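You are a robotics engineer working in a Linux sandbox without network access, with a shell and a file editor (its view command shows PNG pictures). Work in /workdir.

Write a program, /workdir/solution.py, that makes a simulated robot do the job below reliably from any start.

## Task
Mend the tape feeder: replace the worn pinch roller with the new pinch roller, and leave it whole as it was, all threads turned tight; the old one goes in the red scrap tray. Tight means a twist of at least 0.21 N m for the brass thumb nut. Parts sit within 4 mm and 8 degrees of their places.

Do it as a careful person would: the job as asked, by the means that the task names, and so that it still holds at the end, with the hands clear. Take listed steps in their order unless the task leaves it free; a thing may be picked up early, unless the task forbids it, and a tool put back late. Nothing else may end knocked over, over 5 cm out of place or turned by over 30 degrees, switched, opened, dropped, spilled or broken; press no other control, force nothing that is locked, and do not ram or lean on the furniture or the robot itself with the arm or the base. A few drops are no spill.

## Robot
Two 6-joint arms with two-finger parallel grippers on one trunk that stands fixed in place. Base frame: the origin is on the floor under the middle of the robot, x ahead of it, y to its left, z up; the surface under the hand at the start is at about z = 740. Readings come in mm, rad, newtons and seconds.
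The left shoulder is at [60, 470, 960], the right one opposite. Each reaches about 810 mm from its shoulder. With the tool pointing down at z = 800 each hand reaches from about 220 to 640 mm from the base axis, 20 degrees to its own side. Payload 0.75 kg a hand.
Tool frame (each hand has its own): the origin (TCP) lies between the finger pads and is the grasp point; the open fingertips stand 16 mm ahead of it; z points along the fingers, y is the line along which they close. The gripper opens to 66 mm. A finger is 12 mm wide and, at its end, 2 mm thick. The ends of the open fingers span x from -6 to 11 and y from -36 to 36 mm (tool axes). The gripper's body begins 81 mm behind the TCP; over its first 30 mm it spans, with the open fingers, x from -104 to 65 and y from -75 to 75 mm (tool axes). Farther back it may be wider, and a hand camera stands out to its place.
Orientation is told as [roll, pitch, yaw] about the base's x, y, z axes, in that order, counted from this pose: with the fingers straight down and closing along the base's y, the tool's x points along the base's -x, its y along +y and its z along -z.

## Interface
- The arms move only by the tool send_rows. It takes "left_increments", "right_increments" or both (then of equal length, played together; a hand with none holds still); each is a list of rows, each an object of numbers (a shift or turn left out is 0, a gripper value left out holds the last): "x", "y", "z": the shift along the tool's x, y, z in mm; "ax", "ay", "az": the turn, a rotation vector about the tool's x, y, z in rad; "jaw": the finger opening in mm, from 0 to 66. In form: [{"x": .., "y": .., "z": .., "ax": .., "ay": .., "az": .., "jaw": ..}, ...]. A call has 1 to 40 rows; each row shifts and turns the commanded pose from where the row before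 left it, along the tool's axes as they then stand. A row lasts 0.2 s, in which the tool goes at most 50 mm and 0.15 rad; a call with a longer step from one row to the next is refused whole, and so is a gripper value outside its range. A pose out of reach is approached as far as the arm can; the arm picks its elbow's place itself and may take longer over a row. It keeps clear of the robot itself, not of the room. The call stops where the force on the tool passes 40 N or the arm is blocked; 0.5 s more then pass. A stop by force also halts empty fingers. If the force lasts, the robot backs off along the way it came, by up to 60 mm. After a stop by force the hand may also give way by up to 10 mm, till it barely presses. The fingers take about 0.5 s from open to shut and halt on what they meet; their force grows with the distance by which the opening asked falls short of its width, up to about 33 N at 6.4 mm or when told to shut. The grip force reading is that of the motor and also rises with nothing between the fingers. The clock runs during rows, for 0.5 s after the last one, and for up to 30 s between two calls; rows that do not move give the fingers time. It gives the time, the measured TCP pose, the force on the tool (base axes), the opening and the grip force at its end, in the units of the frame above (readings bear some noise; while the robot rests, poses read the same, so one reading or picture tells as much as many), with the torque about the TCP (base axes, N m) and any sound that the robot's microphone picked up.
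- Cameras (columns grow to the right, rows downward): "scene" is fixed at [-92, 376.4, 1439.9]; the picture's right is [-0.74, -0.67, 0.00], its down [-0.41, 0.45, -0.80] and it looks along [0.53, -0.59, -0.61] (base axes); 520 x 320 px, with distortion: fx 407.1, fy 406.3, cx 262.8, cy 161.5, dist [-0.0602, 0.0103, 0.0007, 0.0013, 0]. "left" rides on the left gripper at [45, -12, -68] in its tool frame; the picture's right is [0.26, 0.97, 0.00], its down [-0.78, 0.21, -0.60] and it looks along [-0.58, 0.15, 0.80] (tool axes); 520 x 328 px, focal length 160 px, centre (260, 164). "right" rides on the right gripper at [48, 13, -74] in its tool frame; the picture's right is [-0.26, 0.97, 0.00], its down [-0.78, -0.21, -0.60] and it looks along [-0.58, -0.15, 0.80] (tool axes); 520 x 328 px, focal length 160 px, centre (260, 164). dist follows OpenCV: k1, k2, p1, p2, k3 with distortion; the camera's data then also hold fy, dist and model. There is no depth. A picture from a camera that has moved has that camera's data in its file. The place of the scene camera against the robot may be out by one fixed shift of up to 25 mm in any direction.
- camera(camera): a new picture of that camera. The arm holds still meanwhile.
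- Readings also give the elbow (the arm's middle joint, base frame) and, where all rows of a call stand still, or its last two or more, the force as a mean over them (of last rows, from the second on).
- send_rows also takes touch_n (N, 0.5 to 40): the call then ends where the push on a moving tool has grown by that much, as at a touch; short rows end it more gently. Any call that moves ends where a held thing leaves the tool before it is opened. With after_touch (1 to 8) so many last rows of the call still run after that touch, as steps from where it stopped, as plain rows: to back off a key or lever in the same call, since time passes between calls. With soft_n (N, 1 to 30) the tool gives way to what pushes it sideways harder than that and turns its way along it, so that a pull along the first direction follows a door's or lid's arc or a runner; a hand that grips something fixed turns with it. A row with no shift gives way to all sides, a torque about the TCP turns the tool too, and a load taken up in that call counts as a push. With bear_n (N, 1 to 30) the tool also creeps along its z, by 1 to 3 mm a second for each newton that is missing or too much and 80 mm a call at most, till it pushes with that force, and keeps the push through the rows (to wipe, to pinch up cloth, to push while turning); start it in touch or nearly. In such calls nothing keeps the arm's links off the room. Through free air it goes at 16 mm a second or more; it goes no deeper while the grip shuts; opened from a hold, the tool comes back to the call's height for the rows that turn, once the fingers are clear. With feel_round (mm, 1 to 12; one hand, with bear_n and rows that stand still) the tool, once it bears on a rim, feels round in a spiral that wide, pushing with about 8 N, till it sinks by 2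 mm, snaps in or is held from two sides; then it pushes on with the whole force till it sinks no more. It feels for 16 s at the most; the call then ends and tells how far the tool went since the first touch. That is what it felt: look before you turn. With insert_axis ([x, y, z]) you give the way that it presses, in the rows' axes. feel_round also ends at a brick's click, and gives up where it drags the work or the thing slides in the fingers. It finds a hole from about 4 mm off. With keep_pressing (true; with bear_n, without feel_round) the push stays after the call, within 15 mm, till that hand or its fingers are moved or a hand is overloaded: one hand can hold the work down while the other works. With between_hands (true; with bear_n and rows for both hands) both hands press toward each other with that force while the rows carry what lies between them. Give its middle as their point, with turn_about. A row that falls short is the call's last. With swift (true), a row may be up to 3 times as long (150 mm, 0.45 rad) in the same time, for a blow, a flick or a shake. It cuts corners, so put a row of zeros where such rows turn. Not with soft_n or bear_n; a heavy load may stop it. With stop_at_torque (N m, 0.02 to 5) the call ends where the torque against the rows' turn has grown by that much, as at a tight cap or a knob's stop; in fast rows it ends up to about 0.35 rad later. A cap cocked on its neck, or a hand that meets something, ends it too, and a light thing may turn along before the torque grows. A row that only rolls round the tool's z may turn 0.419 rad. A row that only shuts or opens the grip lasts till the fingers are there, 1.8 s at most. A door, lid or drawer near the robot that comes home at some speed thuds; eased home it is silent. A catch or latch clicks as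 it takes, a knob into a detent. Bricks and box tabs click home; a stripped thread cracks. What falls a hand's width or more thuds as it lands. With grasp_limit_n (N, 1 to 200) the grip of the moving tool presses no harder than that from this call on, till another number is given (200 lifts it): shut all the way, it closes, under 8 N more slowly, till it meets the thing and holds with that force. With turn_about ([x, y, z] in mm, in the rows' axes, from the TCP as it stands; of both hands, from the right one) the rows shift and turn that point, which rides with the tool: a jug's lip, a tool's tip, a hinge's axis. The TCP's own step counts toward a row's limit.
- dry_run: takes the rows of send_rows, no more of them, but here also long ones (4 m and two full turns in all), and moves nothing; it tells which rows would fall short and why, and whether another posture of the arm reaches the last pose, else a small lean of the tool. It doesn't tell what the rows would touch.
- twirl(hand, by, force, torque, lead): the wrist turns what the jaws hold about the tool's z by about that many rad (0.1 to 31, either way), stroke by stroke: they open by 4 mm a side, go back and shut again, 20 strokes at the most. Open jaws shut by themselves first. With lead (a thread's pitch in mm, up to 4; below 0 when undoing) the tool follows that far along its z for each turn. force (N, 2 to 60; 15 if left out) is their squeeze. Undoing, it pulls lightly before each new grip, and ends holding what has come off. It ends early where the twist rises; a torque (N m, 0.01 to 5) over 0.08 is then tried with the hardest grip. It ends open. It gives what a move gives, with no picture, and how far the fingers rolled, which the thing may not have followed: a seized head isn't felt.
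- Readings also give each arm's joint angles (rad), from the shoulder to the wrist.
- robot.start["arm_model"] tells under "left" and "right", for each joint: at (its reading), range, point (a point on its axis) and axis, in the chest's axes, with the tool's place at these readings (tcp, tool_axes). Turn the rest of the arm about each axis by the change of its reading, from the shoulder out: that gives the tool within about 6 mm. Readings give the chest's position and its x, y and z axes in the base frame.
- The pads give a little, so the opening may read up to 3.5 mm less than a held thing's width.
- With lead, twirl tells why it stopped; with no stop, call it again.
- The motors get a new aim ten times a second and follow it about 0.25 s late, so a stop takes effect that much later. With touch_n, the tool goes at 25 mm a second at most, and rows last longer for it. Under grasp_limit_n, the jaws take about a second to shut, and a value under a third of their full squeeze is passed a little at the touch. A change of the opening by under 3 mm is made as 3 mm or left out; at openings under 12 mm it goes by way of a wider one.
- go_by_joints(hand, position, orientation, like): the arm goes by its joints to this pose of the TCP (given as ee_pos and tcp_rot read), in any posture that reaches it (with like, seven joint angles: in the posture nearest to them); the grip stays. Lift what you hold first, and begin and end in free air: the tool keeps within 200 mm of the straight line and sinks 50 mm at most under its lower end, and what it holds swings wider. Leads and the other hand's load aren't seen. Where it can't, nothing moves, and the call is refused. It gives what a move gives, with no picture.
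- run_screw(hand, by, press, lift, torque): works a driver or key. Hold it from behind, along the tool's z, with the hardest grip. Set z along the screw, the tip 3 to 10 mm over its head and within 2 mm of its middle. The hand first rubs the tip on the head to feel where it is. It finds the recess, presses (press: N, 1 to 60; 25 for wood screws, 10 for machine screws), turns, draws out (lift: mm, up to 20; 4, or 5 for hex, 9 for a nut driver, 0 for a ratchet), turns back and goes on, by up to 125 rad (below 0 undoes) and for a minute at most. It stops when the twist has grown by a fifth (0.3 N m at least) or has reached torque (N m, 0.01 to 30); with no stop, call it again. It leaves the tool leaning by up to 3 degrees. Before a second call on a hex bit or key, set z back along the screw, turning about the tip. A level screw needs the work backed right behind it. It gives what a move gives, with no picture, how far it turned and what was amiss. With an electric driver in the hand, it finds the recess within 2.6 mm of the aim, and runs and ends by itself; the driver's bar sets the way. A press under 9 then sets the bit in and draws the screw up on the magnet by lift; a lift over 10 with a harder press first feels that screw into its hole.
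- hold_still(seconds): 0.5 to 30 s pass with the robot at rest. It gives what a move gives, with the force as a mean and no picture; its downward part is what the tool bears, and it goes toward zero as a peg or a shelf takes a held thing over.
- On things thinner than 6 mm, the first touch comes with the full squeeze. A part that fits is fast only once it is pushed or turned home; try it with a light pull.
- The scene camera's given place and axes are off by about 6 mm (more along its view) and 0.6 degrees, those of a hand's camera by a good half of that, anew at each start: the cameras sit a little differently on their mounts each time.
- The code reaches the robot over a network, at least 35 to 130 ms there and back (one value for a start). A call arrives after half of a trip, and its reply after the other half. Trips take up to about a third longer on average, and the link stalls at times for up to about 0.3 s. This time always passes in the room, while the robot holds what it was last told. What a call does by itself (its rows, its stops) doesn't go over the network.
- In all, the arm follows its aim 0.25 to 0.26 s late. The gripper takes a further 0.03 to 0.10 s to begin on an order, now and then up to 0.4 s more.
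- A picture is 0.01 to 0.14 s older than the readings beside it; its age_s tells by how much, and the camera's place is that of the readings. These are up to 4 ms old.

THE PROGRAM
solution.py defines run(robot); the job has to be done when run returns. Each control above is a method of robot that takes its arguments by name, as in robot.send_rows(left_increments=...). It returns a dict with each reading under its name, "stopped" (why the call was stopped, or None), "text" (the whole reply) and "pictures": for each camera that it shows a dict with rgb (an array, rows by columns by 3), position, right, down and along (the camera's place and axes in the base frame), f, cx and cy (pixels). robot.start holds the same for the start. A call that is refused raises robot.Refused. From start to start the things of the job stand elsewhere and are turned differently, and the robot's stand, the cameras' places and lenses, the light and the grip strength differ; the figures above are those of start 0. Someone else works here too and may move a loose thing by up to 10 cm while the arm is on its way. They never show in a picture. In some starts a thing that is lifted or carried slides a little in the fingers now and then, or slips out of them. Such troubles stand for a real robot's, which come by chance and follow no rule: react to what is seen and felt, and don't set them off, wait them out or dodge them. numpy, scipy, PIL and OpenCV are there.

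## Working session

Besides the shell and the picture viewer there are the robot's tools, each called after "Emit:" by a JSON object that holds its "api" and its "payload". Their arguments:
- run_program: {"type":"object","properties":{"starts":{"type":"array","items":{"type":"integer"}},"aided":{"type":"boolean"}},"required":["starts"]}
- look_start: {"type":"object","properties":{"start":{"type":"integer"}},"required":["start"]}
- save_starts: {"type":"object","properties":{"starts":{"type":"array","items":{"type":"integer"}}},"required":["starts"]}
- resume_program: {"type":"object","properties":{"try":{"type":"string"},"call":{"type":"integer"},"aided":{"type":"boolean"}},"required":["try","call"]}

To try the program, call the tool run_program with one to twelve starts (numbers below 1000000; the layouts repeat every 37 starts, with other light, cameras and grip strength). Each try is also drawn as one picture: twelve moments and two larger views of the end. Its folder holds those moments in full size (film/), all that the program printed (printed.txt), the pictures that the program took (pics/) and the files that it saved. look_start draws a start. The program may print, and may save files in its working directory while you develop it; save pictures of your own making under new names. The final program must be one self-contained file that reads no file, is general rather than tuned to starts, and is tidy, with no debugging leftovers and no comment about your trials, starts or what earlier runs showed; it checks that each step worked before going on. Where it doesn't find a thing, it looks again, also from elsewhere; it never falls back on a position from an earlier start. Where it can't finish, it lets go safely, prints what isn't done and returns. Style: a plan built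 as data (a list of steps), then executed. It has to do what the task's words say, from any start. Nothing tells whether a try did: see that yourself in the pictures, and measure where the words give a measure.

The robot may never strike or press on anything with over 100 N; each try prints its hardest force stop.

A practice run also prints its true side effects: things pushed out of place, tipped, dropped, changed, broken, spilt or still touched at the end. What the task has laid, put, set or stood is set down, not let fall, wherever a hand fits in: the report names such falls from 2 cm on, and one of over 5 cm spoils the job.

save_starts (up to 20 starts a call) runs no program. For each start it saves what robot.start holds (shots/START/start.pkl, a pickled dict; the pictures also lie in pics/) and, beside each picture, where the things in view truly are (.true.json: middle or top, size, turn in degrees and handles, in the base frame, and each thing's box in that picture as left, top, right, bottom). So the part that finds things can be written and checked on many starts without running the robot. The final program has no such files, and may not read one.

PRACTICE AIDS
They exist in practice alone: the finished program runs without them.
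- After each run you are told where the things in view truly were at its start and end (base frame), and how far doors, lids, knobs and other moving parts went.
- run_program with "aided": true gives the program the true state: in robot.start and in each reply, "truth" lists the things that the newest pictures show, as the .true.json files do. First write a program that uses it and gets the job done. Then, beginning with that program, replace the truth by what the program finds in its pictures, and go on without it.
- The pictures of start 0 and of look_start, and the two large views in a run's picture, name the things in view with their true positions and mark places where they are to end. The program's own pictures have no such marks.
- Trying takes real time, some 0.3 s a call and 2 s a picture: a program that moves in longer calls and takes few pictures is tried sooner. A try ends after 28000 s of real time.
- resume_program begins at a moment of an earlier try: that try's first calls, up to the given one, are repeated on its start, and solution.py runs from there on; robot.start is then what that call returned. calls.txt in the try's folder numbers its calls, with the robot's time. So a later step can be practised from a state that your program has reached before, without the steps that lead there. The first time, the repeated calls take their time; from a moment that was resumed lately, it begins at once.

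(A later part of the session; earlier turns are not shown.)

```bash
cd /workdir/src; cat c_vision.py d_robot.py
```

```text
# ------------------------------------------------------------------ vision

def sample(image, pixels):
    x, y = pixels[..., 0].astype(np.float32), pixels[..., 1].astype(np.float32)
    return cv2.remap(image, x, y, cv2.INTER_LINEAR, borderMode=cv2.BORDER_REPLICATE)


class View:
    """One picture with its camera's data."""

    def __init__(self, data):
        self.data, self.rgb = data, np.ascontiguousarray(data["rgb"])
        U, _, V = np.linalg.svd(np.c_[data["right"], data["down"], data["along"]])
        self.given = frame(data["position"], U @ V)
        r, g, b = np.moveaxis(np.sqrt(self.rgb.astype(np.float32) / 255) * 100, 2, 0)
        layers = (((r + g + b) / 3, 0.6), (1.5 * (r - g), 0.9), (1.5 * (b - (r + g) / 2), 0.9))
        self.tones = np.dstack([cv2.GaussianBlur(layer, (0, 0), blur) for layer, blur in layers])
        self.blocked = np.zeros(self.rgb.shape[:2], np.float32)
        self.hand = None

    def project(self, points):
        d, depth = self.data, np.maximum(points[..., 2], 1e-3)
        x, y = points[..., 0] / depth, points[..., 1] / depth
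        if "dist" in d:
            k1, k2, p1, p2, k3 = d["dist"]
            r = np.minimum(x * x + y * y, 1.5)
            g = 1 + k1 * r + k2 * r ** 2 + k3 * r ** 3
            x, y = x * g + 2 * p1 * x * y + p2 * (r + 2 * x * x), y * g + p1 * (r + 2 * y * y) + 2 * p2 * x * y
        return np.stack([d["cx"] - 0.5 + d["f"] * x, d["cy"] - 0.5 + d.get("fy", d["f"]) * y], -1)

    def silhouette(self, solids, T, margin=0):
        """The pixels that these solids cover, when T carries them into the camera's axes."""
        mask = np.zeros(self.blocked.shape, np.uint8)
        for solid in solids:
            points = carry(T, solid.corners)
            if points[:, 2].max() > 10:
                pixels = self.project(np.c_[points[:, :2], np.maximum(points[:, 2], 3)])
                cv2.fillConvexPoly(mask, cv2.convexHull(np.round(pixels * 4).astype(np.int32)), 1, shift=2)
        return cv2.dilate(mask, np.ones((2 * margin + 1,) * 2))

    def without(self, solids, T):
        """The same picture with these solids blocked out."""
        view = copy.copy(self)
        view.blocked = np.maximum(self.blocked, self.silhouette(solids, T, 2))
        return view

    def free(self, points, margin=3):
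        """Which points (camera axes) fall in the picture, clear of the fingers."""
        pixels, (height, width) = self.project(points), self.blocked.shape
        ok = (points[:, 2] > 15) & np.all((pixels > margin) & (pixels < (width - 1 - margin, height - 1 - margin)), 1)
        if ok.any():
            ok[ok] = sample(self.blocked, pixels[ok][None])[0] < 0.01
        return ok

    def edge_lines(self, model, T, i):
        """Pixel, direction, normal and foreshortening of the model's edge points i."""
        pixels = self.project(carry(T, model.points[i]))
        along = self.project(carry(T, model.points[i] + 0.5 * model.tangents[i])) - pixels
        length = norm(along) + 1e-9
        along /= length[:, None]
        return pixels, along, np.c_[-along[:, 1], along[:, 0]], length


def peak_between(values, k):
    """Height of each row's peak k and its offset in samples."""
    a, b, c = [values[np.arange(len(k)), k + d] for d in (-1, 0, 1)]
    return b, 0.5 * np.clip((a - c) / np.minimum(a - 2 * b + c, -1e-6), -1, 1)


def match_edges(view, model, T, reach):
    """Pairs the model's visible edge points with the nearest clear edges of the picture."""
    i = model.visible(inv(T)[:3, 3])
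    i = i[view.free(carry(T, model.points[i]))]
    if not len(i):
        return i, np.zeros((0, 2)), np.zeros((0, 2)), np.zeros(0)
    pixels, along, across, length = view.edge_lines(model, T, i)
    steps = np.arange(-reach - 1, reach + 1.01, 0.5)
    grid = pixels[:, None] + steps[None, :, None] * across[:, None]
    profile = sum(sample(view.tones, grid + k * along[:, None]) for k in (-1, 0, 1)) / 3
    rise, steps = norm(profile[:, 2:] - profile[:, :-2]), steps[1:-1]
    peaks = (rise[:, 1:-1] >= rise[:, :-2]) & (rise[:, 1:-1] > rise[:, 2:])
    score = peaks * np.minimum(rise[:, 1:-1], 8) * np.exp(-0.5 * (steps[1:-1] / (0.6 * reach)) ** 2)
    k = score.argmax(1) + 1
    height, offset = peak_between(rise, k)
    weight = np.clip((height - 1.2) / 4, 0, 1) * (score.max(1) > 0) * np.minimum(1, 3 * length)
    return i, pixels + (steps[k] + 0.5 * offset)[:, None] * across, across, weight


def fit_model(view, model, guess, spread, reaches, match=match_edges, start=None):
    """Fits a model's pose in the camera's frame; spread is the covariance of the guess.

    Gives the pose, the share of edges that agree and the information that the picture holds.
    """
    T, prior = guess if start is None else start, np.linalg.inv(spread)
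    for reach in reaches:
        i, pixels, across, weight = match(view, model, T, reach)

        def misses(v):
            return np.sum((view.project(carry(T @ from_vector(v), model.points[i])) - pixels) * across, 1)

        J = slopes(misses, np.zeros(6), 1e-4)
        for _ in range(3):
            r = misses(np.zeros(6))
            w = weight / (1 + (4 * r / reach) ** 2) ** 2 / (0.5 * reach) ** 2
            information = J.T @ (J * w[:, None])
            pull = J.T @ (w * r) + prior @ to_vector(inv(guess) @ T)
            T = T @ from_vector(-np.linalg.solve(information + prior, pull))
    return T, np.sum(weight * (abs(r) < 0.7)) / max(20, len(weight)), information


def finger_outline(view, model, T):
    """Edge points on the outline of the fingers' ends, with their pixels and outward normals."""
    i = model.visible(inv(T)[:3, 3], outline_only=True)
    i = i[model.points[i, 2] > -23]
    pixels, _, across, _ = view.edge_lines(model, T, i)
    middles = view.project(carry(T, [s.corners.mean(0) for s in model.solids]))[model.owner[i]]
    return i, pixels, across * np.sign(np.sum((pixels - middles) * across, 1))[:, None]


def unlike_fingers(view):
    """Low on the dark, colourless fingers and high on what lies behind them."""
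    return np.minimum(view.tones[..., 0], 70) + norm(view.tones[..., 1:])


def search_fingers(view, model, T):
    """The shift of the tool's pose that puts the fingers' outline on the strongest steps."""
    i, _, across = finger_outline(view, model, T)
    image = cv2.GaussianBlur(unlike_fingers(view), (0, 0), 0.8)
    shifts = np.mgrid[-10:10.1:1, -10:10.1:1, -18:18.1:1.5].reshape(3, -1).T
    pixels = view.project(carry(T, model.points[i][None, ::2] + shifts[:, None]))
    steps = sample(image, pixels + 1.5 * across[::2]) - sample(image, pixels - 1.5 * across[::2])
    return T @ shift(*shifts[np.clip(steps, -10, 30).mean(1).argmax()])


def match_fingers(view, model, T, reach):
    i, pixels, across = finger_outline(view, model, T)
    steps = np.arange(-reach - 1, reach + 1.01, 0.5)
    profile = sample(view.tones[..., 0], pixels[:, None] + steps[None, :, None] * across[:, None])
    rise = profile[:, 2:] - profile[:, :-2]
    k = rise[:, 1:-1].argmax(1) + 1
    height, offset = peak_between(rise, k)
    return i, pixels + (steps[k + 1] + 0.5 * offset)[:, None] * across, across, np.clip((height - 5) / 5, 0, 1)


# ------------------------------------------------------------------- robot

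REACH = 597.0
CLEAR = TABLE + 160


class Trouble(Exception):
    """A step did not do what it should."""


class Calibration:
    """Joint offsets, sag and camera mounts of both arms, and the feeder's place, as one Kalman filter."""

    BLOCK = {"left": 0, "right": 15}
    ARM_SPREAD = [0.02, 0.025, 0.02, 0.04, 0.03, 0.04, 0.007, 0.007, 0.007, 3, 3, 5, 0.004, 0.004, 0.004]
    FEEDER = slice(30, 33)

    def __init__(self, mounts):
        self.mounts, self.x = mounts, np.zeros(33)
        self.P = np.diag(np.r_[self.ARM_SPREAD, self.ARM_SPREAD, 1, 1, 1] ** 2.0)
        for hand in HANDS:
            q = np.array([0.8, 0.5, 1.4, 0, 1.2, 0])
            self.update(lambda x: self.tool(hand, q, x)[:3, 3] - forward(hand, q)[:3, 3], np.eye(3) / 7 ** 2)

    def arm(self, hand, x=None):
        return (self.x if x is None else x)[self.BLOCK[hand]:self.BLOCK[hand] + 15]

    def offsets(self, hand, q, x=None):
        y = self.arm(hand, x)
        return y[:6] + np.array([0, y[6], y[7], 0, y[8], 0]) * gravity_levers(q)

    def tool(self, hand, q, x=None):
        return forward(hand, q + self.offsets(hand, q, x))

    def mount(self, hand, x=None):
        y, given = self.arm(hand, x), self.mounts[hand]
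        return frame(given[:3, 3] + y[9:12], turn(y[12:]) @ given[:3, :3])

    def camera(self, hand, q, x=None):
        return self.tool(hand, q, x) @ self.mount(hand, x)

    def feeder(self, x=None):
        px, py, yaw = (self.x if x is None else x)[self.FEEDER]
        return frame((px, py, TABLE), rz(yaw))

    def put_feeder(self, place, yaw, spread):
        self.x[self.FEEDER] = *place[:2], yaw
        self.P[self.FEEDER], self.P[:, self.FEEDER] = 0, 0
        self.loosen_feeder(*spread)

    def loosen_feeder(self, mm, rad):
        self.P[self.FEEDER, self.FEEDER] += np.diag([mm, mm, rad]) ** 2

    def predict(self, pose_of):
        """A pose that depends on the state, with its covariance."""
        T = pose_of(self.x)
        J = slopes(lambda x: to_vector(inv(T) @ pose_of(x)), self.x, 1e-5)
        return T, J @ self.P @ J.T

    def update(self, misses, information):
        x, prior = self.x, np.linalg.inv(self.P)
        for _ in range(2):
            J = slopes(misses, x, 1e-5)
            P = np.linalg.inv(prior + J.T @ information @ J)
            x = x - P @ (J.T @ information @ misses(x) + prior @ (x - self.x))
        self.x, self.P = x, (P + P.T) / 2

    def observe(self, pose_of, seen, information, floor):
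        noise = np.linalg.inv(information + 1e-6 * np.eye(6)) + np.diag(floor) ** 2
        self.update(lambda x: to_vector(inv(seen) @ pose_of(x)), np.linalg.inv(noise))


class Hand:
    """Moves one arm to true poses, making up for the play that friction leaves in its joints."""

    PLAY = np.array([[-3, -30, -10, -5, -7, -5], [3, 15, 12, 5, 6, 5]]) / 1000
    LEVER = np.array([500, 500, 350, 200, 200, 70])
    SPARE = np.array([0.1, 0.035, 0.1, 0.1, 0.06, 0.15])

    def __init__(self, cell, name):
        self.cell, self.name, self.held = cell, name, None
        self.aim, self.play = self.joints(), self.PLAY.copy()
        ranges = np.delete(cell.robot.start["arm_model"][name]["range"], 2, 0)
        self.low, self.high = ranges[:, 0] + self.SPARE, ranges[:, 1] - self.SPARE

    def reading(self, key):
        return self.cell.state[f"{self.name}_{key}"]

    def read_pose(self):
        return frame(self.reading("ee_pos"), Rotation.from_euler("xyz", self.reading("tcp_rot")).as_matrix() @ DOWN)

    def joints(self):
        return inverse(self.name, self.read_pose(), self.reading("joint angles")[6])

    def pose(self):
        return self.cell.calibration.tool(self.name, self.joints())

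    def joints_for(self, T):
        q = inverse(self.name, T)
        return q - self.cell.calibration.offsets(self.name, q)

    def reaches(self, T, spare=0):
        if norm(wrist_of(self.name, T)) > REACH - spare:
            return False
        q = self.joints_for(T)
        return bool(np.all((q > self.low + 0.005 * spare) & (q < self.high - 0.005 * spare)))

    def within_reach(self, T):
        """The pose T, leaning about the tool's point as far as it takes to reach it."""
        facing = rz(bearing(T[:3, 3] - SHOULDER[self.name]))
        for lean in np.arange(0, 0.9, 0.02):
            leaning = frame(T[:3, 3], facing @ ry(-lean) @ facing.T @ T[:3, :3])
            if self.reaches(leaning, -2):
                return leaning
        raise Trouble(f"the {self.name} arm does not reach that far")

    def tool_at(self, place, yaw=0.0, lean=0.0):
        """A downward tool pose whose yaw and outward lean are counted from the arm's own direction."""
        return frame(place, rz(bearing(place - SHOULDER[self.name])) @ ry(-lean) @ rz(yaw) @ DOWN)

    def miss(self, T):
        now = self.pose()
        return np.r_[now[:3, 3] - T[:3, 3], Rotation.from_matrix(now[:3, :3] @ T[:3, :3].T).as_rotvec()]

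    def rows_to(self, aim, step=35, angle=0.14):
        """Rows that take the arm's aim to these joint angles; the wrist keeps its course about the shoulder."""
        def spread(q):
            w = wrist_of(self.name, forward(self.name, q))
            return np.array([q[0], norm(w[:2]), w[2], q[3], q[1] + q[2] + q[4], q[5]])

        def pose(c):
            wrist = SHOULDER[self.name] + rz(SIDE[self.name] * c[0]) @ (c[1], 0, c[2])
            q = inverse(self.name, frame(wrist + (0, 0, WRIST)))
            return forward(self.name, [*q[:3], c[3], c[4] - q[1] - q[2], c[5]])

        a, b, n = spread(self.aim), spread(aim), 1
        while True:
            poses = [pose(a + (b - a) * k / n) for k in range(n + 1)]
            moves = np.array([to_vector(inv(A) @ B) for A, B in zip(poses, poses[1:])])
            excess = max(norm(moves[:, :3]).max() / step, norm(moves[:, 3:]).max() / angle)
            if excess <= 1:
                self.aim = aim
                return [dict(zip(("x", "y", "z", "ax", "ay", "az"), map(float, v))) for v in moves]
            n = max(n + 1, int(n * excess))

    def send(self, rows, **options):
        """Plays the rows. Tells whether they ended at the touch or twist that the options ask for."""
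        for k in range(0, len(rows), 40):
            reply = self.cell.call("send_rows", **{f"{self.name}_increments": rows[k:k + 40]}, **options)
            if "as far as the arm can" in reply["text"]:
                self.cell.call("go_by_joints", hand=self.name, position=self.reading("ee_pos"),
                               orientation=self.reading("tcp_rot"), like=self.reading("joint angles"))
                self.aim = self.joints()
                raise Trouble(f"the {self.name} arm could not get there")
            if reply["stopped"]:
                self.aim = self.joints()
                if not options or "left the tool" in reply["stopped"] or "its limit" in reply["stopped"]:
                    raise Trouble(reply["stopped"])
                return True
        return False

    def move(self, *poses, step=35, angle=0.14, jaw=None, **options):
        """Leads the tool through these poses, taking up each joint's play before it has to turn."""
        rows, last = [], self.joints()
        for T in poses:
            goal = self.joints_for(T)
            way = np.sign(goal - last) * (abs(goal - last) * self.LEVER > 0.2)
            play = np.where(way > 0, self.play[1], self.play[0])
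            slack = way * np.maximum(way * (last + 0.8 * play - self.aim), 0)
            if max(abs(slack) * self.LEVER) > 1:
                rows += self.rows_to(self.aim + slack)
            rows += self.rows_to(np.where(way == 0, self.aim, goal + play), step, angle)
            last = np.where(way == 0, last, goal)
        if jaw is not None:
            rows[0]["jaw"] = float(jaw)
        return self.send(rows, **options)

    def travel(self, T, jaw=None):
        """Goes up, across above everything on the table, and down to the pose T."""
        now, poses = self.pose(), []
        if now[2, 3] < CLEAR - 10:
            poses += [self.within_reach(raised(now, dz)) for dz in np.linspace(0, CLEAR - now[2, 3], 3)[1:]]
        poses += [self.within_reach(raised(T, dz)) for dz in np.unique(np.linspace(0, max(0, CLEAR - T[2, 3]), 3))[::-1]]
        self.move(*poses, jaw=jaw)

    def nudge(self, T, step=15):
        """A short move through free air, from which the play is learnt."""
        goal, before = self.joints_for(T), self.joints()
        self.move(T, step=step, angle=0.07)
        left = goal - self.joints()
        for j in np.flatnonzero((abs(goal - before) * self.LEVER > 0.2) & (abs(goal - before) < 0.08)):
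            self.play[int(goal[j] > before[j]), j] += np.clip(left[j], -0.008, 0.008) * 0.7
        self.play = np.clip(self.play, self.PLAY - 0.02, self.PLAY + 0.02)

    def settle(self, T, flat=0.8, height=1.2, tilt=0.015, tries=8):
        for _ in range(tries):
            miss = self.miss(T)
            if norm(miss[:2]) < flat and abs(miss[2]) < height and norm(miss[3:]) < tilt:
                return
            self.nudge(T)
        if norm(self.miss(T)[:3]) > 5:
            raise Trouble(f"the {self.name} hand is held up")

    def lower(self, T, step=2.0):
        """Goes straight down to T in short steps, or till something bears the tool."""
        free = np.clip(self.reading("wrist_force")[2], 3, 10)
        gap = self.miss(T)[2]
        for dz in np.linspace(gap, 0, int(abs(gap) / step) + 2)[1:]:
            self.move(raised(T, dz), step=3)
            if self.miss(raised(T, dz))[2] / 6 + (self.reading("wrist_force")[2] - free) / 8 > 1:
                return

    def lift(self, height, step=4.0):
        """Goes straight up in short steps. Tells whether nothing held the tool back."""
        start = self.pose()
        for dz in np.linspace(0, height, int(height / step) + 2)[1:]:
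            self.move(raised(start, dz), step=4)
            if -self.miss(raised(start, dz))[2] / 14 - (self.reading("wrist_force")[2] + 7) / 16 > 1:
                return False
        return True

    def slacken(self):
        """Rows that put the aim in the middle of the joints' play, so that friction holds the arm still."""
        return self.rows_to(self.joints() + self.play.mean(0))

    def roll(self, angle, step=0.41, jaw=None, **options):
        rows = [] if jaw is None else [*self.slacken(), {"jaw": float(jaw)}]
        count = int(np.ceil(abs(angle) / step))
        self.aim = self.aim + np.r_[np.zeros(5), angle * SIDE[self.name]]
        return self.send(rows + [{"az": float(angle / count)} for _ in range(count)], **options)

    def jaw(self, opening):
        self.send([*self.slacken(), {"jaw": float(opening)}])

    def look(self):
        view = View(self.cell.call("camera", camera=self.name)["pictures"][self.name])
        read = view.given @ inv(self.cell.calibration.mounts[self.name])
        view.hand, view.joints = self.name, inverse(self.name, read, self.reading("joint angles")[6])
        view.opening = self.reading("opening")
        fingers = finger_solids(view.opening) + knuckle_solids(view.opening)
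        return view.without(fingers, inv(self.cell.calibration.mount(self.name)))
```

```bash
cd /workdir/src; cat e_cell.py g_ways.py
```

```text
# ------------------------------------------------------------------ things

class Part:
    """A part that the hands move, with what is known of its whereabouts.

    seat: its pose on the feeder; foot: the height of its middle when it lies on the table;
    entry: how far above its seat it meets the feeder; hold: where its middle lies in the tool's
    frame when it is gripped; turns: turns that leave its shape the same.
    """

    def __init__(self, name, solids, seat, foot, width, entry, hold, turns):
        self.name, self.solids, self.model = name, solids, Model(solids, 1.5)
        self.seat, self.foot, self.width, self.entry, self.hold = seat, foot, width, entry, hold
        self.turns = [frame(axes=axes) for axes in turns]
        self.opening = width + 18
        self.fitted = seat
        self.pose = self.grip = None

    def grasp(self, pitch):
        """The tool's pose in the part's frame, leaning about the line along which the fingers close."""
        along, depth = self.hold
        return frame((along, 0, 0), ry(pitch) @ DOWN) @ shift(-6 * min(abs(pitch), 0.4), 0, -depth - 4 * abs(pitch))


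def make_nut(side):
    return Part("thumb nut", nut_solids(), shift(side * POST_X, 0, 103), 6.0, 27.0, 11.0, (0, 13.3),
                [rz(k * np.pi / 8) for k in range(16)])


def make_bridge():
    return Part("pressure bridge", bridge_solids(), shift(z=92), 17.0, 27.5, 21.0, (-20, 8.0), [rz(0), rz(np.pi)])


def make_roller(name, paint):
    return Part(name, roller_solids(paint), shift(z=66), 17.9, 35.5, 23.0, (3, 8.0),
                [rz(end) @ rx(spin) for end in (0, np.pi) for spin in np.arange(-4, 5) * 0.12])


class Cell:
    """The robot, and what is known of the things on the table."""

    def __init__(self, robot):
        self.robot, self.state = robot, robot.start
        self.hands = {name: Hand(self, name) for name in HANDS}
        self.calibration = Calibration({name: inv(hand.read_pose()) @ View(robot.start["pictures"][name]).given
                                        for name, hand in self.hands.items()})
        self.parts = {"first nut": make_nut(-1), "second nut": make_nut(1), "bridge": make_bridge(),
                      "worn roller": make_roller("worn pinch roller", "brown"),
                      "new roller": make_roller("new pinch roller", "orange")}
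        self.parts["new roller"].fitted = None
        self.frame, self.tray_model, self.tray = frame_solids(), Model(tray_solids()), None
        self.calibrated = set()
        self.random = np.random.default_rng(0)

    def call(self, control, **arguments):
        reply = getattr(self.robot, control)(**arguments)
        if "left_ee_pos" in reply:
            self.state = reply
        return reply

    def pose_of(self, part):
        return part.pose if part.fitted is None else self.calibration.feeder() @ part.fitted

    def feeder_solids(self, but=None):
        return self.frame + [solid.moved(part.fitted) for part in self.parts.values()
                             if part.fitted is not None and part is not but for solid in part.solids]

    def obstacles(self, but=None):
        """Groups of solids with their poses."""
        groups = [(self.feeder_solids(but), self.calibration.feeder()), (ROBOT_FRONT, np.eye(4))]
        groups += [(p.solids, p.pose) for p in self.parts.values() if p.pose is not None and p is not but]
        return groups + ([] if self.tray is None else [(self.tray_model.solids, self.tray)])

    def camera_of(self, view):
        return self.calibration.camera(view.hand, view.joints) if view.hand else view.given

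    def past_load(self, view):
        """The picture with the part that its hand holds blocked out."""
        part = self.hands[view.hand].held
        return view.without(part.solids, inv(self.calibration.mount(view.hand)) @ part.grip) if part else view

    def best_fit(self, view, model, guess, spread, tries, enough, reaches):
        best = None
        for k in range(tries):
            start = guess @ from_vector(self.random.multivariate_normal(np.zeros(6), spread) * (k > 0))
            found = fit_model(view, model, guess, 4 * spread, reaches, start=start)
            best = found if best is None or found[1] > best[1] else best
            if best[1] > enough:
                break
        return best

    def learn_mount(self, view):
        def tool_seen(x):
            return inv(self.calibration.mount(view.hand, x))

        model = Model(finger_solids(view.opening), 1.0)
        guess = search_fingers(view, model, inv(self.calibration.mounts[view.hand]))
        spread = np.diag([3, 3, 3, 0.004, 0.004, 0.004]) ** 2
        T, share, information = fit_model(view, model, guess, spread, (3, 2, 2, 2), match_fingers)
        if share > 0.6:
            self.calibration.observe(tool_seen, T, information, [0.2, 0.2, 0.4, 0.002, 0.002, 0.002])
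        return share > 0.6

    def learn_feeder(self, view, tries=12, needed=0.45):
        def feeder_seen(x):
            return inv(self.calibration.camera(view.hand, view.joints, x)) @ self.calibration.feeder(x)

        guess, spread = self.calibration.predict(feeder_seen)
        spread += np.diag([0.7, 0.7, 0.7, 0.005, 0.005, 0.005]) ** 2
        reaches = (10, 8, 6, 4, 3, 2, 2) if spread[:3, :3].trace() > 16 else (5, 4, 3, 2, 2)
        model = Model(self.feeder_solids())
        T, share, information = self.best_fit(self.past_load(view), model, guess, spread, tries, 0.62, reaches)
        if share > needed:
            self.calibration.observe(feeder_seen, T, information, [0.2, 0.2, 0.3, 0.003, 0.003, 0.002])
        return share > needed

    def learn_part(self, view, part, guess, spread, tries=8):
        """The part's pose in the base frame as the picture shows it, or None."""
        camera = self.camera_of(view)
        T, share, _ = self.best_fit(view, part.model, inv(camera) @ guess, np.diag(spread) ** 2.0, tries, 0.7,
                                    (8, 6, 4, 3, 2, 2))
        return camera @ T if share > 0.35 else None

    def learn_grip(self, view):
        hand = self.hands[view.hand]
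        tool = self.calibration.tool(view.hand, view.joints)
        seen = self.learn_part(view, hand.held, tool @ hand.held.grip, [1.5, 1.5, 1.5, 0.02, 0.04, 0.02])
        if seen is not None:
            hand.held.grip = inv(tool) @ seen
        return seen is not None


# ---------------------------------------------------------------- planning

PITCHES = np.arange(-5, 6) * 0.12
REGRIP_COST = 1.2


def clearance(points, groups):
    """The least distance from these points to any solid of these groups."""
    return min(solid.distance(local).min() for solids, T in groups
               for local in [carry(inv(T), points)] for solid in solids)


def easiest(hand, part, poses, obstacles, rise, spare):
    """The cost and pose of the best of these tool poses: upright, within reach and with room around it."""
    fingers, body = gripper_points(part.opening)
    leans = [3 * np.arccos(min(1, -T[2, 2])) ** 2 for T in poses]
    best = np.inf, None
    for k in np.argsort(leans):
        T = poses[k]
        if leans[k] >= best[0]:
            break
        if hand.reaches(T, spare) and hand.reaches(raised(T, rise), spare):
            cost, tips = leans[k] + 0.02 * inverse(hand.name, T)[5] ** 2, carry(T, fingers)
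            if cost < best[0] and tips[:, 2].min() > TABLE - 3:
                room = min(clearance(tips, obstacles) + 4, clearance(carry(T, body), obstacles) / 2) - spare / 2
                cost += np.inf if room <= 0 else 4 / min(room, 12) - 1 / 3
                best = (cost, T) if cost < best[0] else best
    return best


def rise_from(part, pose):
    """How far the part has to go straight up to be free of the feeder."""
    return part.entry + 5 if pose[2, 3] > TABLE + 55 else 5


def grips_at(cell, part, pose, keys=None):
    """For each hand and pitch, the cost and tool pose of the best grip on the part in this pose."""
    obstacles = cell.obstacles(but=part)
    keys = keys or [(name, pitch) for name in HANDS for pitch in PITCHES]
    found = {(name, pitch): easiest(cell.hands[name], part, [pose @ S @ part.grasp(pitch) for S in part.turns],
                                    obstacles, rise_from(part, pose), 2) for name, pitch in keys}
    return {key: grip for key, grip in found.items() if grip[1] is not None}


def best_leg(start, end):
    return min(((start[key][0] + end[key][0], key) for key in start if key in end), default=(np.inf, None))


def plan_way(cell, part, goals):
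    """The hand and grip that take the part to one of the goals, or else to a place on the way there.

    Goals are pairs of a cost and a pose. Gives the hand, its pose, and the goals of this leg.
    """
    start = grips_at(cell, part, cell.pose_of(part))
    if not start:
        raise Trouble(f"no hand can get at the {part.name}")
    best, ends = (np.inf, None, None), {}
    for extra, pose in goals:
        if extra + min(cost for cost, _ in start.values()) >= best[0]:
            break
        end = {key: (cost + extra, T) for key, (cost, T) in grips_at(cell, part, pose).items()}
        ends = {key: min(ends.get(key, (np.inf,)), end.get(key, (np.inf,)), key=lambda e: e[0]) for key in {*ends, *end}}
        best = min(best, (*best_leg(start, end), goals), key=lambda way: way[0])
    if best[0] > REGRIP_COST and ends:
        hands = [min(grips, key=lambda key: grips[key][0])[0] for grips in (start, ends)]
        for extra, pose in table_goals(cell, part, hands)[:60]:
            if REGRIP_COST + extra < best[0]:
                between = grips_at(cell, part, pose)
                cost, key = best_leg(start, between)
                cost += REGRIP_COST + extra + best_leg(between, ends)[0]
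                best = min(best, (cost, key, [(0, pose)]), key=lambda way: way[0])
    if best[1] is None:
        raise Trouble(f"there is no way to move the {part.name}")
    return cell.hands[best[1][0]], start[best[1]][1], best[2]


def plan_put(cell, hand, goals):
    """The pose in which the hand had best set down what it holds."""
    part, best = hand.held, (np.inf, None)
    obstacles = cell.obstacles(but=part)
    for extra, pose in goals:
        if extra >= best[0]:
            break
        cost, T = easiest(hand, part, [pose @ S @ inv(part.grip) for S in part.turns], obstacles, rise_from(part, pose), -2)
        best = min(best, (cost + extra, T), key=lambda way: way[0])
    if best[1] is None:
        raise Trouble(f"the {part.name} cannot be put in its place as it is held")
    return best[1] @ part.grip


def table_goals(cell, part, hands, keep_middle_free=False):
    """Bare places on the table for the part, the handiest for these hands first."""
    places = np.mgrid[250:600:15, -600:600:15].reshape(2, -1).T.astype(float)
    spans = {name: norm(places - SHOULDER[name][:2]) for name in HANDS}
    costs = 0.002 * norm(places - cell.calibration.feeder()[:2, 3])
    costs += sum(3 * (np.maximum(spans[name] - 570, 0) / 190) ** 2 for name in hands)
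    costs += keep_middle_free * 0.5 * (np.maximum(*spans.values()) < 720)
    reach = np.abs(np.vstack([solid.corners for solid in part.solids])[:, 0]).max() - part.width / 2
    goals = []
    for heading in np.arange(6 if reach > 1 else 1) * np.pi / 6:
        spine = np.linspace(-reach, reach, 7)[:, None] * (np.cos(heading), np.sin(heading))
        room = cell.ground.room(places[:, None] + spine, but=part).min(1) - part.width / 2
        for k in np.flatnonzero(room > 22):
            cost = costs[k] + 25 / min(room[k], 70) - 25 / 70
            goals.append((cost, frame((*places[k], TABLE + part.foot), rz(heading))))
    goals.sort(key=lambda goal: goal[0])
    return [(cost - goals[0][0], pose) for cost, pose in goals[:400]]


def tray_goals(cell, part):
    return [(abs(y) / 100 + abs(yaw), cell.tray @ frame((0, y, 4 + part.foot), rz(yaw)))
            for y, yaw in ((0, 0), (-10, 0), (10, 0), (0, -0.25), (0, 0.25))]
```

```bash
cd /workdir/src; cat h_steps.py z_dev.py x4.py; cat mk
```

```text
# ---------------------------------------------------------------- handling

def levelled(T):
    return frame(T[:3, 3], rz(bearing(T[:3, 0])))


def watch_feeder(cell, view):
    cell.calibration.loosen_feeder(1.0, 0.01)
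    return cell.learn_feeder(view)


def check_part(cell, hand, part, spread):
    """Looks at the part again from where the hand is."""
    view = hand.look()
    if part.fitted is not None:
        if not watch_feeder(cell, view):
            raise Trouble("the feeder is not where it was")
        return
    seen = cell.learn_part(view, part, part.pose, [spread, spread, 1.5, 0.01, 0.01, spread / 50])
    if seen is None:
        raise Trouble(f"the {part.name} is not where it was")
    part.pose = levelled(seen)


def check_hold(hand):
    if abs(hand.reading("opening") - hand.held.width) > 4:
        raise Trouble(f"the {hand.held.name} is not in the fingers")


def take_hold(cell, hand, part):
    """Shuts the fingers, and notes that they have the part."""
    grip = inv(hand.pose()) @ cell.pose_of(part)
    hand.jaw(0)
    if abs(hand.reading("opening") - part.width) > 4:
        raise Trouble(f"the fingers missed the {part.name}")
    grip[1, 3] = 0
    return max((grip @ S for S in part.turns), key=lambda G: G[1, 1])


def lift_out(cell, hand, part, grip):
    pose = cell.pose_of(part)
    if not hand.lift(rise_from(part, pose) + 2):
        raise Trouble(f"the {part.name} does not come free")
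    hand.held, part.grip, part.pose, part.fitted = part, grip, None, None
    check_hold(hand)
    cell.learn_grip(hand.look())


def pick(cell, hand, part, T):
    grasp = inv(cell.pose_of(part)) @ T
    hand.travel(hand.within_reach(raised(T, 60)), jaw=part.opening)
    check_part(cell, hand, part, 5)
    hand.move(hand.within_reach(raised(cell.pose_of(part) @ grasp, 28)))
    check_part(cell, hand, part, 2)
    T = cell.pose_of(part) @ grasp
    hand.settle(raised(T, 5), flat=1.5, height=2)
    hand.settle(T, flat=1.2)
    lift_out(cell, hand, part, take_hold(cell, hand, part))


def let_go(cell, hand):
    part = hand.held
    hand.jaw(part.opening)
    hand.held = part.grip = None
    hand.move(*[hand.within_reach(raised(hand.pose(), dz)) for dz in (15, 35)], step=10)


def set_down(cell, hand, goals):
    part = hand.held
    goal = plan_put(cell, hand, goals)
    hand.travel(hand.within_reach(raised(goal, 45) @ inv(part.grip)))
    check_hold(hand)
    cell.learn_grip(hand.look())
    T = goal @ inv(part.grip)
    hand.move(hand.within_reach(raised(T, 20)), raised(T, 6), step=12)
    hand.lower(raised(T, -8))
    part.pose = levelled(hand.pose() @ part.grip)
    let_go(cell, hand)
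    check_part(cell, hand, part, 3)


def insert(cell, hand, depth):
    """Lowers the held part onto the feeder, till it lies so far above its seat."""
    part = hand.held
    seat = inv(cell.calibration.feeder()) @ plan_put(cell, hand, [(0, cell.calibration.feeder() @ part.seat)])

    def above(height, dx=0.0, dy=0.0):
        return cell.calibration.feeder() @ shift(dx, dy, height) @ seat @ inv(part.grip)

    def look_again():
        check_hold(hand)
        view = hand.look()
        cell.learn_grip(view)
        if not watch_feeder(cell, view):
            raise Trouble("the feeder is not where it was")

    hand.travel(hand.within_reach(above(part.entry + 35)))
    look_again()
    for dx, dy in ((0, 0), (0, 0), (1, 0), (-1, 0), (0, 1), (0, -1)):
        hand.settle(hand.within_reach(above(part.entry + 7)), flat=1.0, height=2)
        look_again()
        hand.settle(above(part.entry + 2.5, dx, dy), flat=0.35, height=1.2, tilt=0.008)
        hand.lower(above(depth - 3, dx, dy))
        if hand.miss(above(depth))[2] < 2:
            part.fitted = raised(part.seat, depth)
            return let_go(cell, hand)
        hand.move(raised(hand.pose(), 4), step=4)
    raise Trouble(f"the {part.name} does not go into its place")


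class Strokes:
    """Turns a nut by rolling the wrist or, where the tool has to lean far, by swinging it about the stud."""

    def __init__(self, cell, nut):
        self.cell, self.nut = cell, nut
        self.hand = min(cell.hands.values(), key=lambda hand: norm(cell.pose_of(nut)[:3, 3] - SHOULDER[hand.name]))
        self.offset, top = 0.0, nut.seat[2, 3] + nut.entry + 3 - nut.fitted[2, 3]
        for self.lean in (0, 0.03, 0.06):
            if self.hand.reaches(raised(self.pose(0), top)):
                self.offset = -SIDE[self.hand.name] * self.hand.joints_for(self.pose(0))[5]
                self.sweep = 2.87
                return
        for self.lean in (0.36, 0.48, 0.6):
            for self.sweep in (1.0, 0.9, 0.8, 0.7, 0.6):
                if all(self.hand.reaches(raised(self.pose(a), dz)) for a in (-self.sweep, self.sweep) for dz in (0, top)):
                    return
        raise Trouble("a thumb nut is out of reach")

    def pose(self, roll):
        """The tool's pose on the nut; a growing roll tightens."""
        middle = self.cell.pose_of(self.nut)[:3, 3]
        if self.lean < 0.1:
            return self.hand.tool_at(middle, -roll - self.offset, self.lean) @ shift(z=-self.nut.hold[1])
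        return frame(middle, rz(bearing(middle - SHOULDER[self.hand.name]) - roll)) @ self.nut.grasp(-self.lean)

    def turn(self, start, end, jaw, **options):
        if self.lean < 0.1:
            return self.hand.roll(end - start, jaw=jaw, **options)
        self.hand.jaw(jaw)
        return self.hand.move(*map(self.pose, np.linspace(start, end, int(abs(end - start) / 0.13) + 2)[1:]), **options)

    def approach(self, roll):
        hand = self.hand
        hand.travel(hand.within_reach(raised(self.pose(0), 50)), jaw=self.nut.opening)
        check_part(self.cell, hand, self.nut, 2)
        hand.move(hand.within_reach(raised(self.pose(roll), 20)), angle=0.14)
        watch_feeder(self.cell, hand.look())


THREAD_TURNS = 6.0


def unscrew(cell, nut):
    strokes = Strokes(cell, nut)
    hand, sweep = strokes.hand, strokes.sweep
    strokes.approach(sweep)
    turns = 0
    while True:
        hand.settle(strokes.pose(sweep), height=1.5)
        strokes.turn(sweep, -sweep, jaw=0)
        if abs(hand.reading("opening") - nut.width) > 4:
            raise Trouble("the fingers missed a thumb nut")
        turns += sweep / np.pi
        nut.fitted = raised(nut.seat, min(turns, THREAD_TURNS))
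        if turns > THREAD_TURNS + 0.3:
            break
        strokes.turn(-sweep, sweep, jaw=40)
    grip = inv(hand.pose()) @ cell.pose_of(nut)
    lift_out(cell, hand, nut, grip)
    return hand


def bring(cell, part, goals, finish):
    """Takes the part to one of the goals, with a change of grip or hand on the table where that is needed."""
    for _ in range(3):
        hand, T, leg = plan_way(cell, part, goals)
        make_way(cell, hand)
        pick(cell, hand, part, T)
        if leg is goals:
            return finish(hand)
        set_down(cell, hand, leg)
    raise Trouble(f"the {part.name} cannot be brought to its place")


def rest_pose(hand):
    return hand.tool_at(np.array([300, -420 * SIDE[hand.name], TABLE + 320]))


def make_way(cell, working=None):
    for hand in cell.hands.values():
        if hand is not working and norm(hand.miss(rest_pose(hand))[:3]) > 40:
            hand.travel(rest_pose(hand))


def calibrate(cell, hand):
    """Looks at the feeder in several postures, to learn where the hand and its camera truly are."""
    make_way(cell, hand)
    way = (cell.calibration.feeder()[:3, 3] - SHOULDER[hand.name])[:2]
    for back, height, lean, yaw in ((90, 220, -0.1, 0), (20, 175, 0, 0), (20, 175, 0, 1.4), (20, 175, 0, -1.4), (60, 160, 0.4, 0)):
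        place = SHOULDER[hand.name][:2] + way * min(1 - back / norm(way), 560 / norm(way))
        hand.move(hand.within_reach(hand.tool_at(np.r_[place, TABLE + height], yaw, lean)))
        view = hand.look()
        cell.learn_mount(view)
        cell.learn_feeder(view)
    cell.calibrated.add(hand.name)


# ---- dev
import pickle, time, functools
RESUME=None; LOG=[]; OUT=open('out.txt','w'); VERB=True
_print=print
def print(*a): _print(*a,file=OUT,flush=True)
np.set_printoptions(suppress=True,linewidth=250,precision=2)
def snapshot(c):
    return dict(x=c.calibration.x.copy(),P=c.calibration.P.copy(),aim={n:h.aim.copy() for n,h in c.hands.items()},play={n:h.play.copy() for n,h in c.hands.items()},
        held={n:[k for k,p in c.parts.items() if p is h.held] for n,h in c.hands.items()},parts={k:(p.fitted,p.pose,None if p.grip is None else p.grip.copy()) for k,p in c.parts.items()},tray=c.tray,calibrated=set(c.calibrated))
def restore(c,s):
    c.calibration.x,c.calibration.P=s['x'].copy(),s['P'].copy(); c.tray=s['tray']; c.calibrated=set(s['calibrated'])
    for k,p in c.parts.items(): p.fitted,p.pose,p.grip=s['parts'][k]
    for n,h in c.hands.items(): h.aim=s['aim'][n].copy(); h.play=s['play'][n].copy(); h.held=c.parts[s['held'][n][0]] if s['held'][n] else None
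MARKS={}
class Proxy:
    def __init__(s,robot):
        s.robot=robot; s.start=robot.start; s.Refused=robot.Refused; s.npic=0; s.cell=None
        if RESUME:
            old,marks=pickle.load(open('/workdir/runs/%s/log.pkl'%RESUME[0],'rb')); n,s.snap=marks[RESUME[1]]
            LOG.extend(old[:n+1]); s.start=old[0][2]; s.npic=sum(e[0]=='camera' for e in LOG); MARKS.update({k:v for k,v in marks.items() if v[0]<=n})
        else: LOG.append(('start',{},s.start,None))
    def __getattr__(s,name):
        def f(**k):
            snap=snapshot(s.cell) if s.cell else None
            r=getattr(s.robot,name)(**k); LOG.append((name,k,r,snap))
            if name=='camera': print('  [pic %d call %d %s]'%(s.npic,len(LOG)-1,k['camera'])); s.npic+=1
            else:
                t=[l for l in r['text'].split('\n') if l and not l.startswith(('t:','left_','right_','chest','left joints','right joints')) and 'stops so far' not in l]
                if r.get('stopped') or name!='send_rows' or t: print('  [call %d %s]'%(len(LOG)-1,name),r.get('stopped'),t)
            return r
        return f
def mark(cell,name): MARKS[name]=(len(LOG)-1,snapshot(cell)); print('==== MARK',name,'call',len(LOG)-1,'t',cell.state['t'])
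def show(tag,h,T=None):
    m=h.miss(T) if T is not None else np.zeros(6); F=inv(h.cell.calibration.feeder())@h.pose()
    print(tag,h.name[0],'t',h.cell.state['t'],'inF',F[:3,3].round(1),'miss',m[:3].round(1),np.degrees(m[3:]).round(1),'lag',((h.aim-h.joints())*1000).round().astype(int),'q6 %.2f'%h.joints()[5],'F',h.reading('wrist_force'),h.reading('ft_torque'),'jaw',h.reading('opening'),h.reading('grasp_force'))
def truth(name):
    for e in LOG[::-1]:
        t=[t for t in e[2].get('truth') or [] if t['name']==name and 'centre' in t]
        if t: return t
    return []
def tpose(t,z=None): return frame([*t['centre'][:2],t['centre'][2] if z is None else z],rz(np.radians(t['yaw'])))
def parts(keys=('nut','bridge','pinch')):
    tr=LOG[-1][2].get('truth')
    if not tr: return
    f=truth('tape feeder frame')[0]; F=tpose(f,TABLE)
    print('     truth',f['centre'],f['yaw'],[(t['name'][:9],(carry(inv(F),t['centre'])).round(1).tolist(),t['yaw'],t['tilt']) for t in tr if 'centre' in t and any(k in t['name'] for k in keys)])
def wrapm(cls,name,after):
    f=getattr(cls,name)
    def g(self,*a,**k):
        r=f(self,*a,**k); after(self,r,*a,**k); return r
    setattr(cls,name,g)
def _bf(self,r,view,model,guess,spread,*a,**k):
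    v=to_vector(inv(guess)@r[0]); print('     fit',len(model.solids),'share %.2f'%r[1],v[:3].round(1),np.degrees(v[3:]).round(1))
wrapm(Cell,'best_fit',_bf)
wrapm(Cell,'learn_mount',lambda s,r,v: print('     mount',r,s.calibration.mount(v.hand)[:3,3].round(1)))
wrapm(Cell,'learn_grip',lambda s,r,v: print('     grip',r,s.hands[v.hand].held.grip[:3,3].round(1),'z axis',s.hands[v.hand].held.grip[:3,2].round(3)))
wrapm(Hand,'look',lambda s,r: parts())
wrapm(Hand,'settle',lambda s,r,T,**k: show('  settle',s,T))
wrapm(Hand,'lower',lambda s,r,T,*a,**k: show('  lower',s,T))
wrapm(Hand,'lift',lambda s,r,*a,**k: show('  lift %s'%r,s))
wrapm(Hand,'travel',lambda s,r,T,**k: show('  travel',s,T))
wrapm(Hand,'roll',lambda s,r,a,*b,**k: show('  roll %.2f %s'%(a,r),s))
wrapm(Hand,'move',lambda s,r,*T,**k: k.get('step')==3 and show('      step',s,T[-1]))
class TruthGround:
    def __init__(s,cell): s.cell=cell
    def room(s,xy,but=None):
        P=np.concatenate([xy,np.zeros(xy.shape[:-1]+(1,))],-1); d=xy[...,0]-215
        for name,extra in (('tape feeder frame',10),('red scrap tray',5),('roller rest',0),('leaflet',60)):
            for t in truth(name)[:1]:
                q=abs(carry(inv(tpose(t,0)),P))[...,:2]-np.array(t['size'][:2])/2; d=np.minimum(d,norm(np.maximum(q,0))-extra)
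        for p in s.cell.parts.values():
            if p.pose is not None and p is not but:
                q=abs(carry(inv(p.pose),P))[...,:2]-abs(np.vstack([x.corners for x in p.solids])).max(0)[:2]; d=np.minimum(d,norm(np.maximum(q,0))-10)
        return d
def run(robot):
    p=Proxy(robot); cell=Cell(p); p.cell=cell
    if RESUME:
        restore(cell,p.snap); cell.state=[e[2] for e in LOG if 'left_ee_pos' in e[2]][-1]; print('resumed',cell.state['t'],robot.start.get('t'))
    try: experiment(cell)
    except Exception:
        import traceback; print(traceback.format_exc()); _print(traceback.format_exc()[-120:])
    finally: pickle.dump((LOG,MARKS),open('log.pkl','wb'))
def steps(cell,plan):
    names=[n for n,_ in plan]
    for n,f in plan[names.index(RESUME[1]) if RESUME else 0:]: mark(cell,n); f()
def experiment(cell):
    cal=cell.calibration; P=cell.parts; cell.ground=TruthGround(cell)
    def begin():
        f=truth('tape feeder frame')[0]; cal.put_feeder(f['centre'],np.radians(f['yaw']),(2,.02))
        cell.tray=tpose(truth('red scrap tray')[0],TABLE); P['new roller'].pose=tpose(truth('new pinch roller')[0])
        make_way(cell)
        for h in cell.hands.values(): calibrate(cell,h)
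    def nut_off(k):
        make_way(cell,Strokes(cell,P[k]).hand); h=unscrew(cell,P[k]); set_down(cell,h,table_goals(cell,P[k],[h.name],True))
    def bridge_off():
        n=min(HANDS,key=lambda n:norm(cal.feeder()[:3,3]-SHOULDER[n])); g=table_goals(cell,P['bridge'],[n],True); bring(cell,P['bridge'],g,lambda h:set_down(cell,h,g))
    def scrap():
        g=tray_goals(cell,P['worn roller']); bring(cell,P['worn roller'],g,lambda h:set_down(cell,h,g))
    def fit(k,depth=0):
        bring(cell,P[k],[(0,cal.feeder()@P[k].seat)],lambda h:insert(cell,h,depth))
        h=min(cell.hands.values(),key=lambda h:h.pose()[2,3]); v=h.look(); watch_feeder(cell,v); s=cell.learn_part(v,P[k],cell.pose_of(P[k]),[1,1,2,.02,.02,.02]); print('seen',None if s is None else (inv(cal.feeder())@s)[:3,3])
    def screw(k,test):
        nut=P[k]; S=Strokes(cell,nut); h=S.hand; S.approach(-S.sweep); turns=0
        for i in range(9):
            h.settle(raised(S.pose(-S.sweep),-.5),height=1.2); v=h.look(); s=cell.learn_part(v,nut,cell.pose_of(nut),[1,1,2,.02,.02,.02]); print('seen',None if s is None else (inv(cal.feeder())@s)[:3,3])
            q=h.joints()[5]; hit=h.roll(2*S.sweep,step=.41 if turns<4.6 else .15,jaw=0,stop_at_torque=.12); turns+=abs(h.joints()[5]-q)/2/np.pi; print('turns',turns)
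            nut.fitted=raised(nut.seat,max(0,6-turns))
            if hit: break
            S.turn(S.sweep,-S.sweep,jaw=40)
        h.jaw(40); h.roll(-h.joints()[5]*SIDE[h.name]); h.settle(S.pose(0)); h.look(); h.jaw(0)
        for i in range(30):
            h.roll(.03)
            if abs(h.reading('ft_torque')[2])>test: break
        h.look(); h.jaw(44); h.move(raised(h.pose(),40)); h.look()
    steps(cell,[('begin',begin),('nut1 off',lambda:nut_off('first nut')),('nut2 off',lambda:nut_off('second nut')),('bridge off',bridge_off),('scrap',scrap),
        ('roller in',lambda:fit('new roller')),('bridge on',lambda:fit('bridge')),('nut1 on',lambda:fit('first nut',6)),('nut1 screw',lambda:screw('first nut',.33)),
        ('nut2 on',lambda:fit('second nut',6)),('nut2 screw',lambda:screw('second nut',.8)),('end',lambda:make_way(cell))])
#!/bin/bash
cd /workdir/src; cat [a-h]_*.py z_dev.py $1 > ../solution.py; python3 -c "import ast;ast.parse(open('/workdir/solution.py').read())"
```

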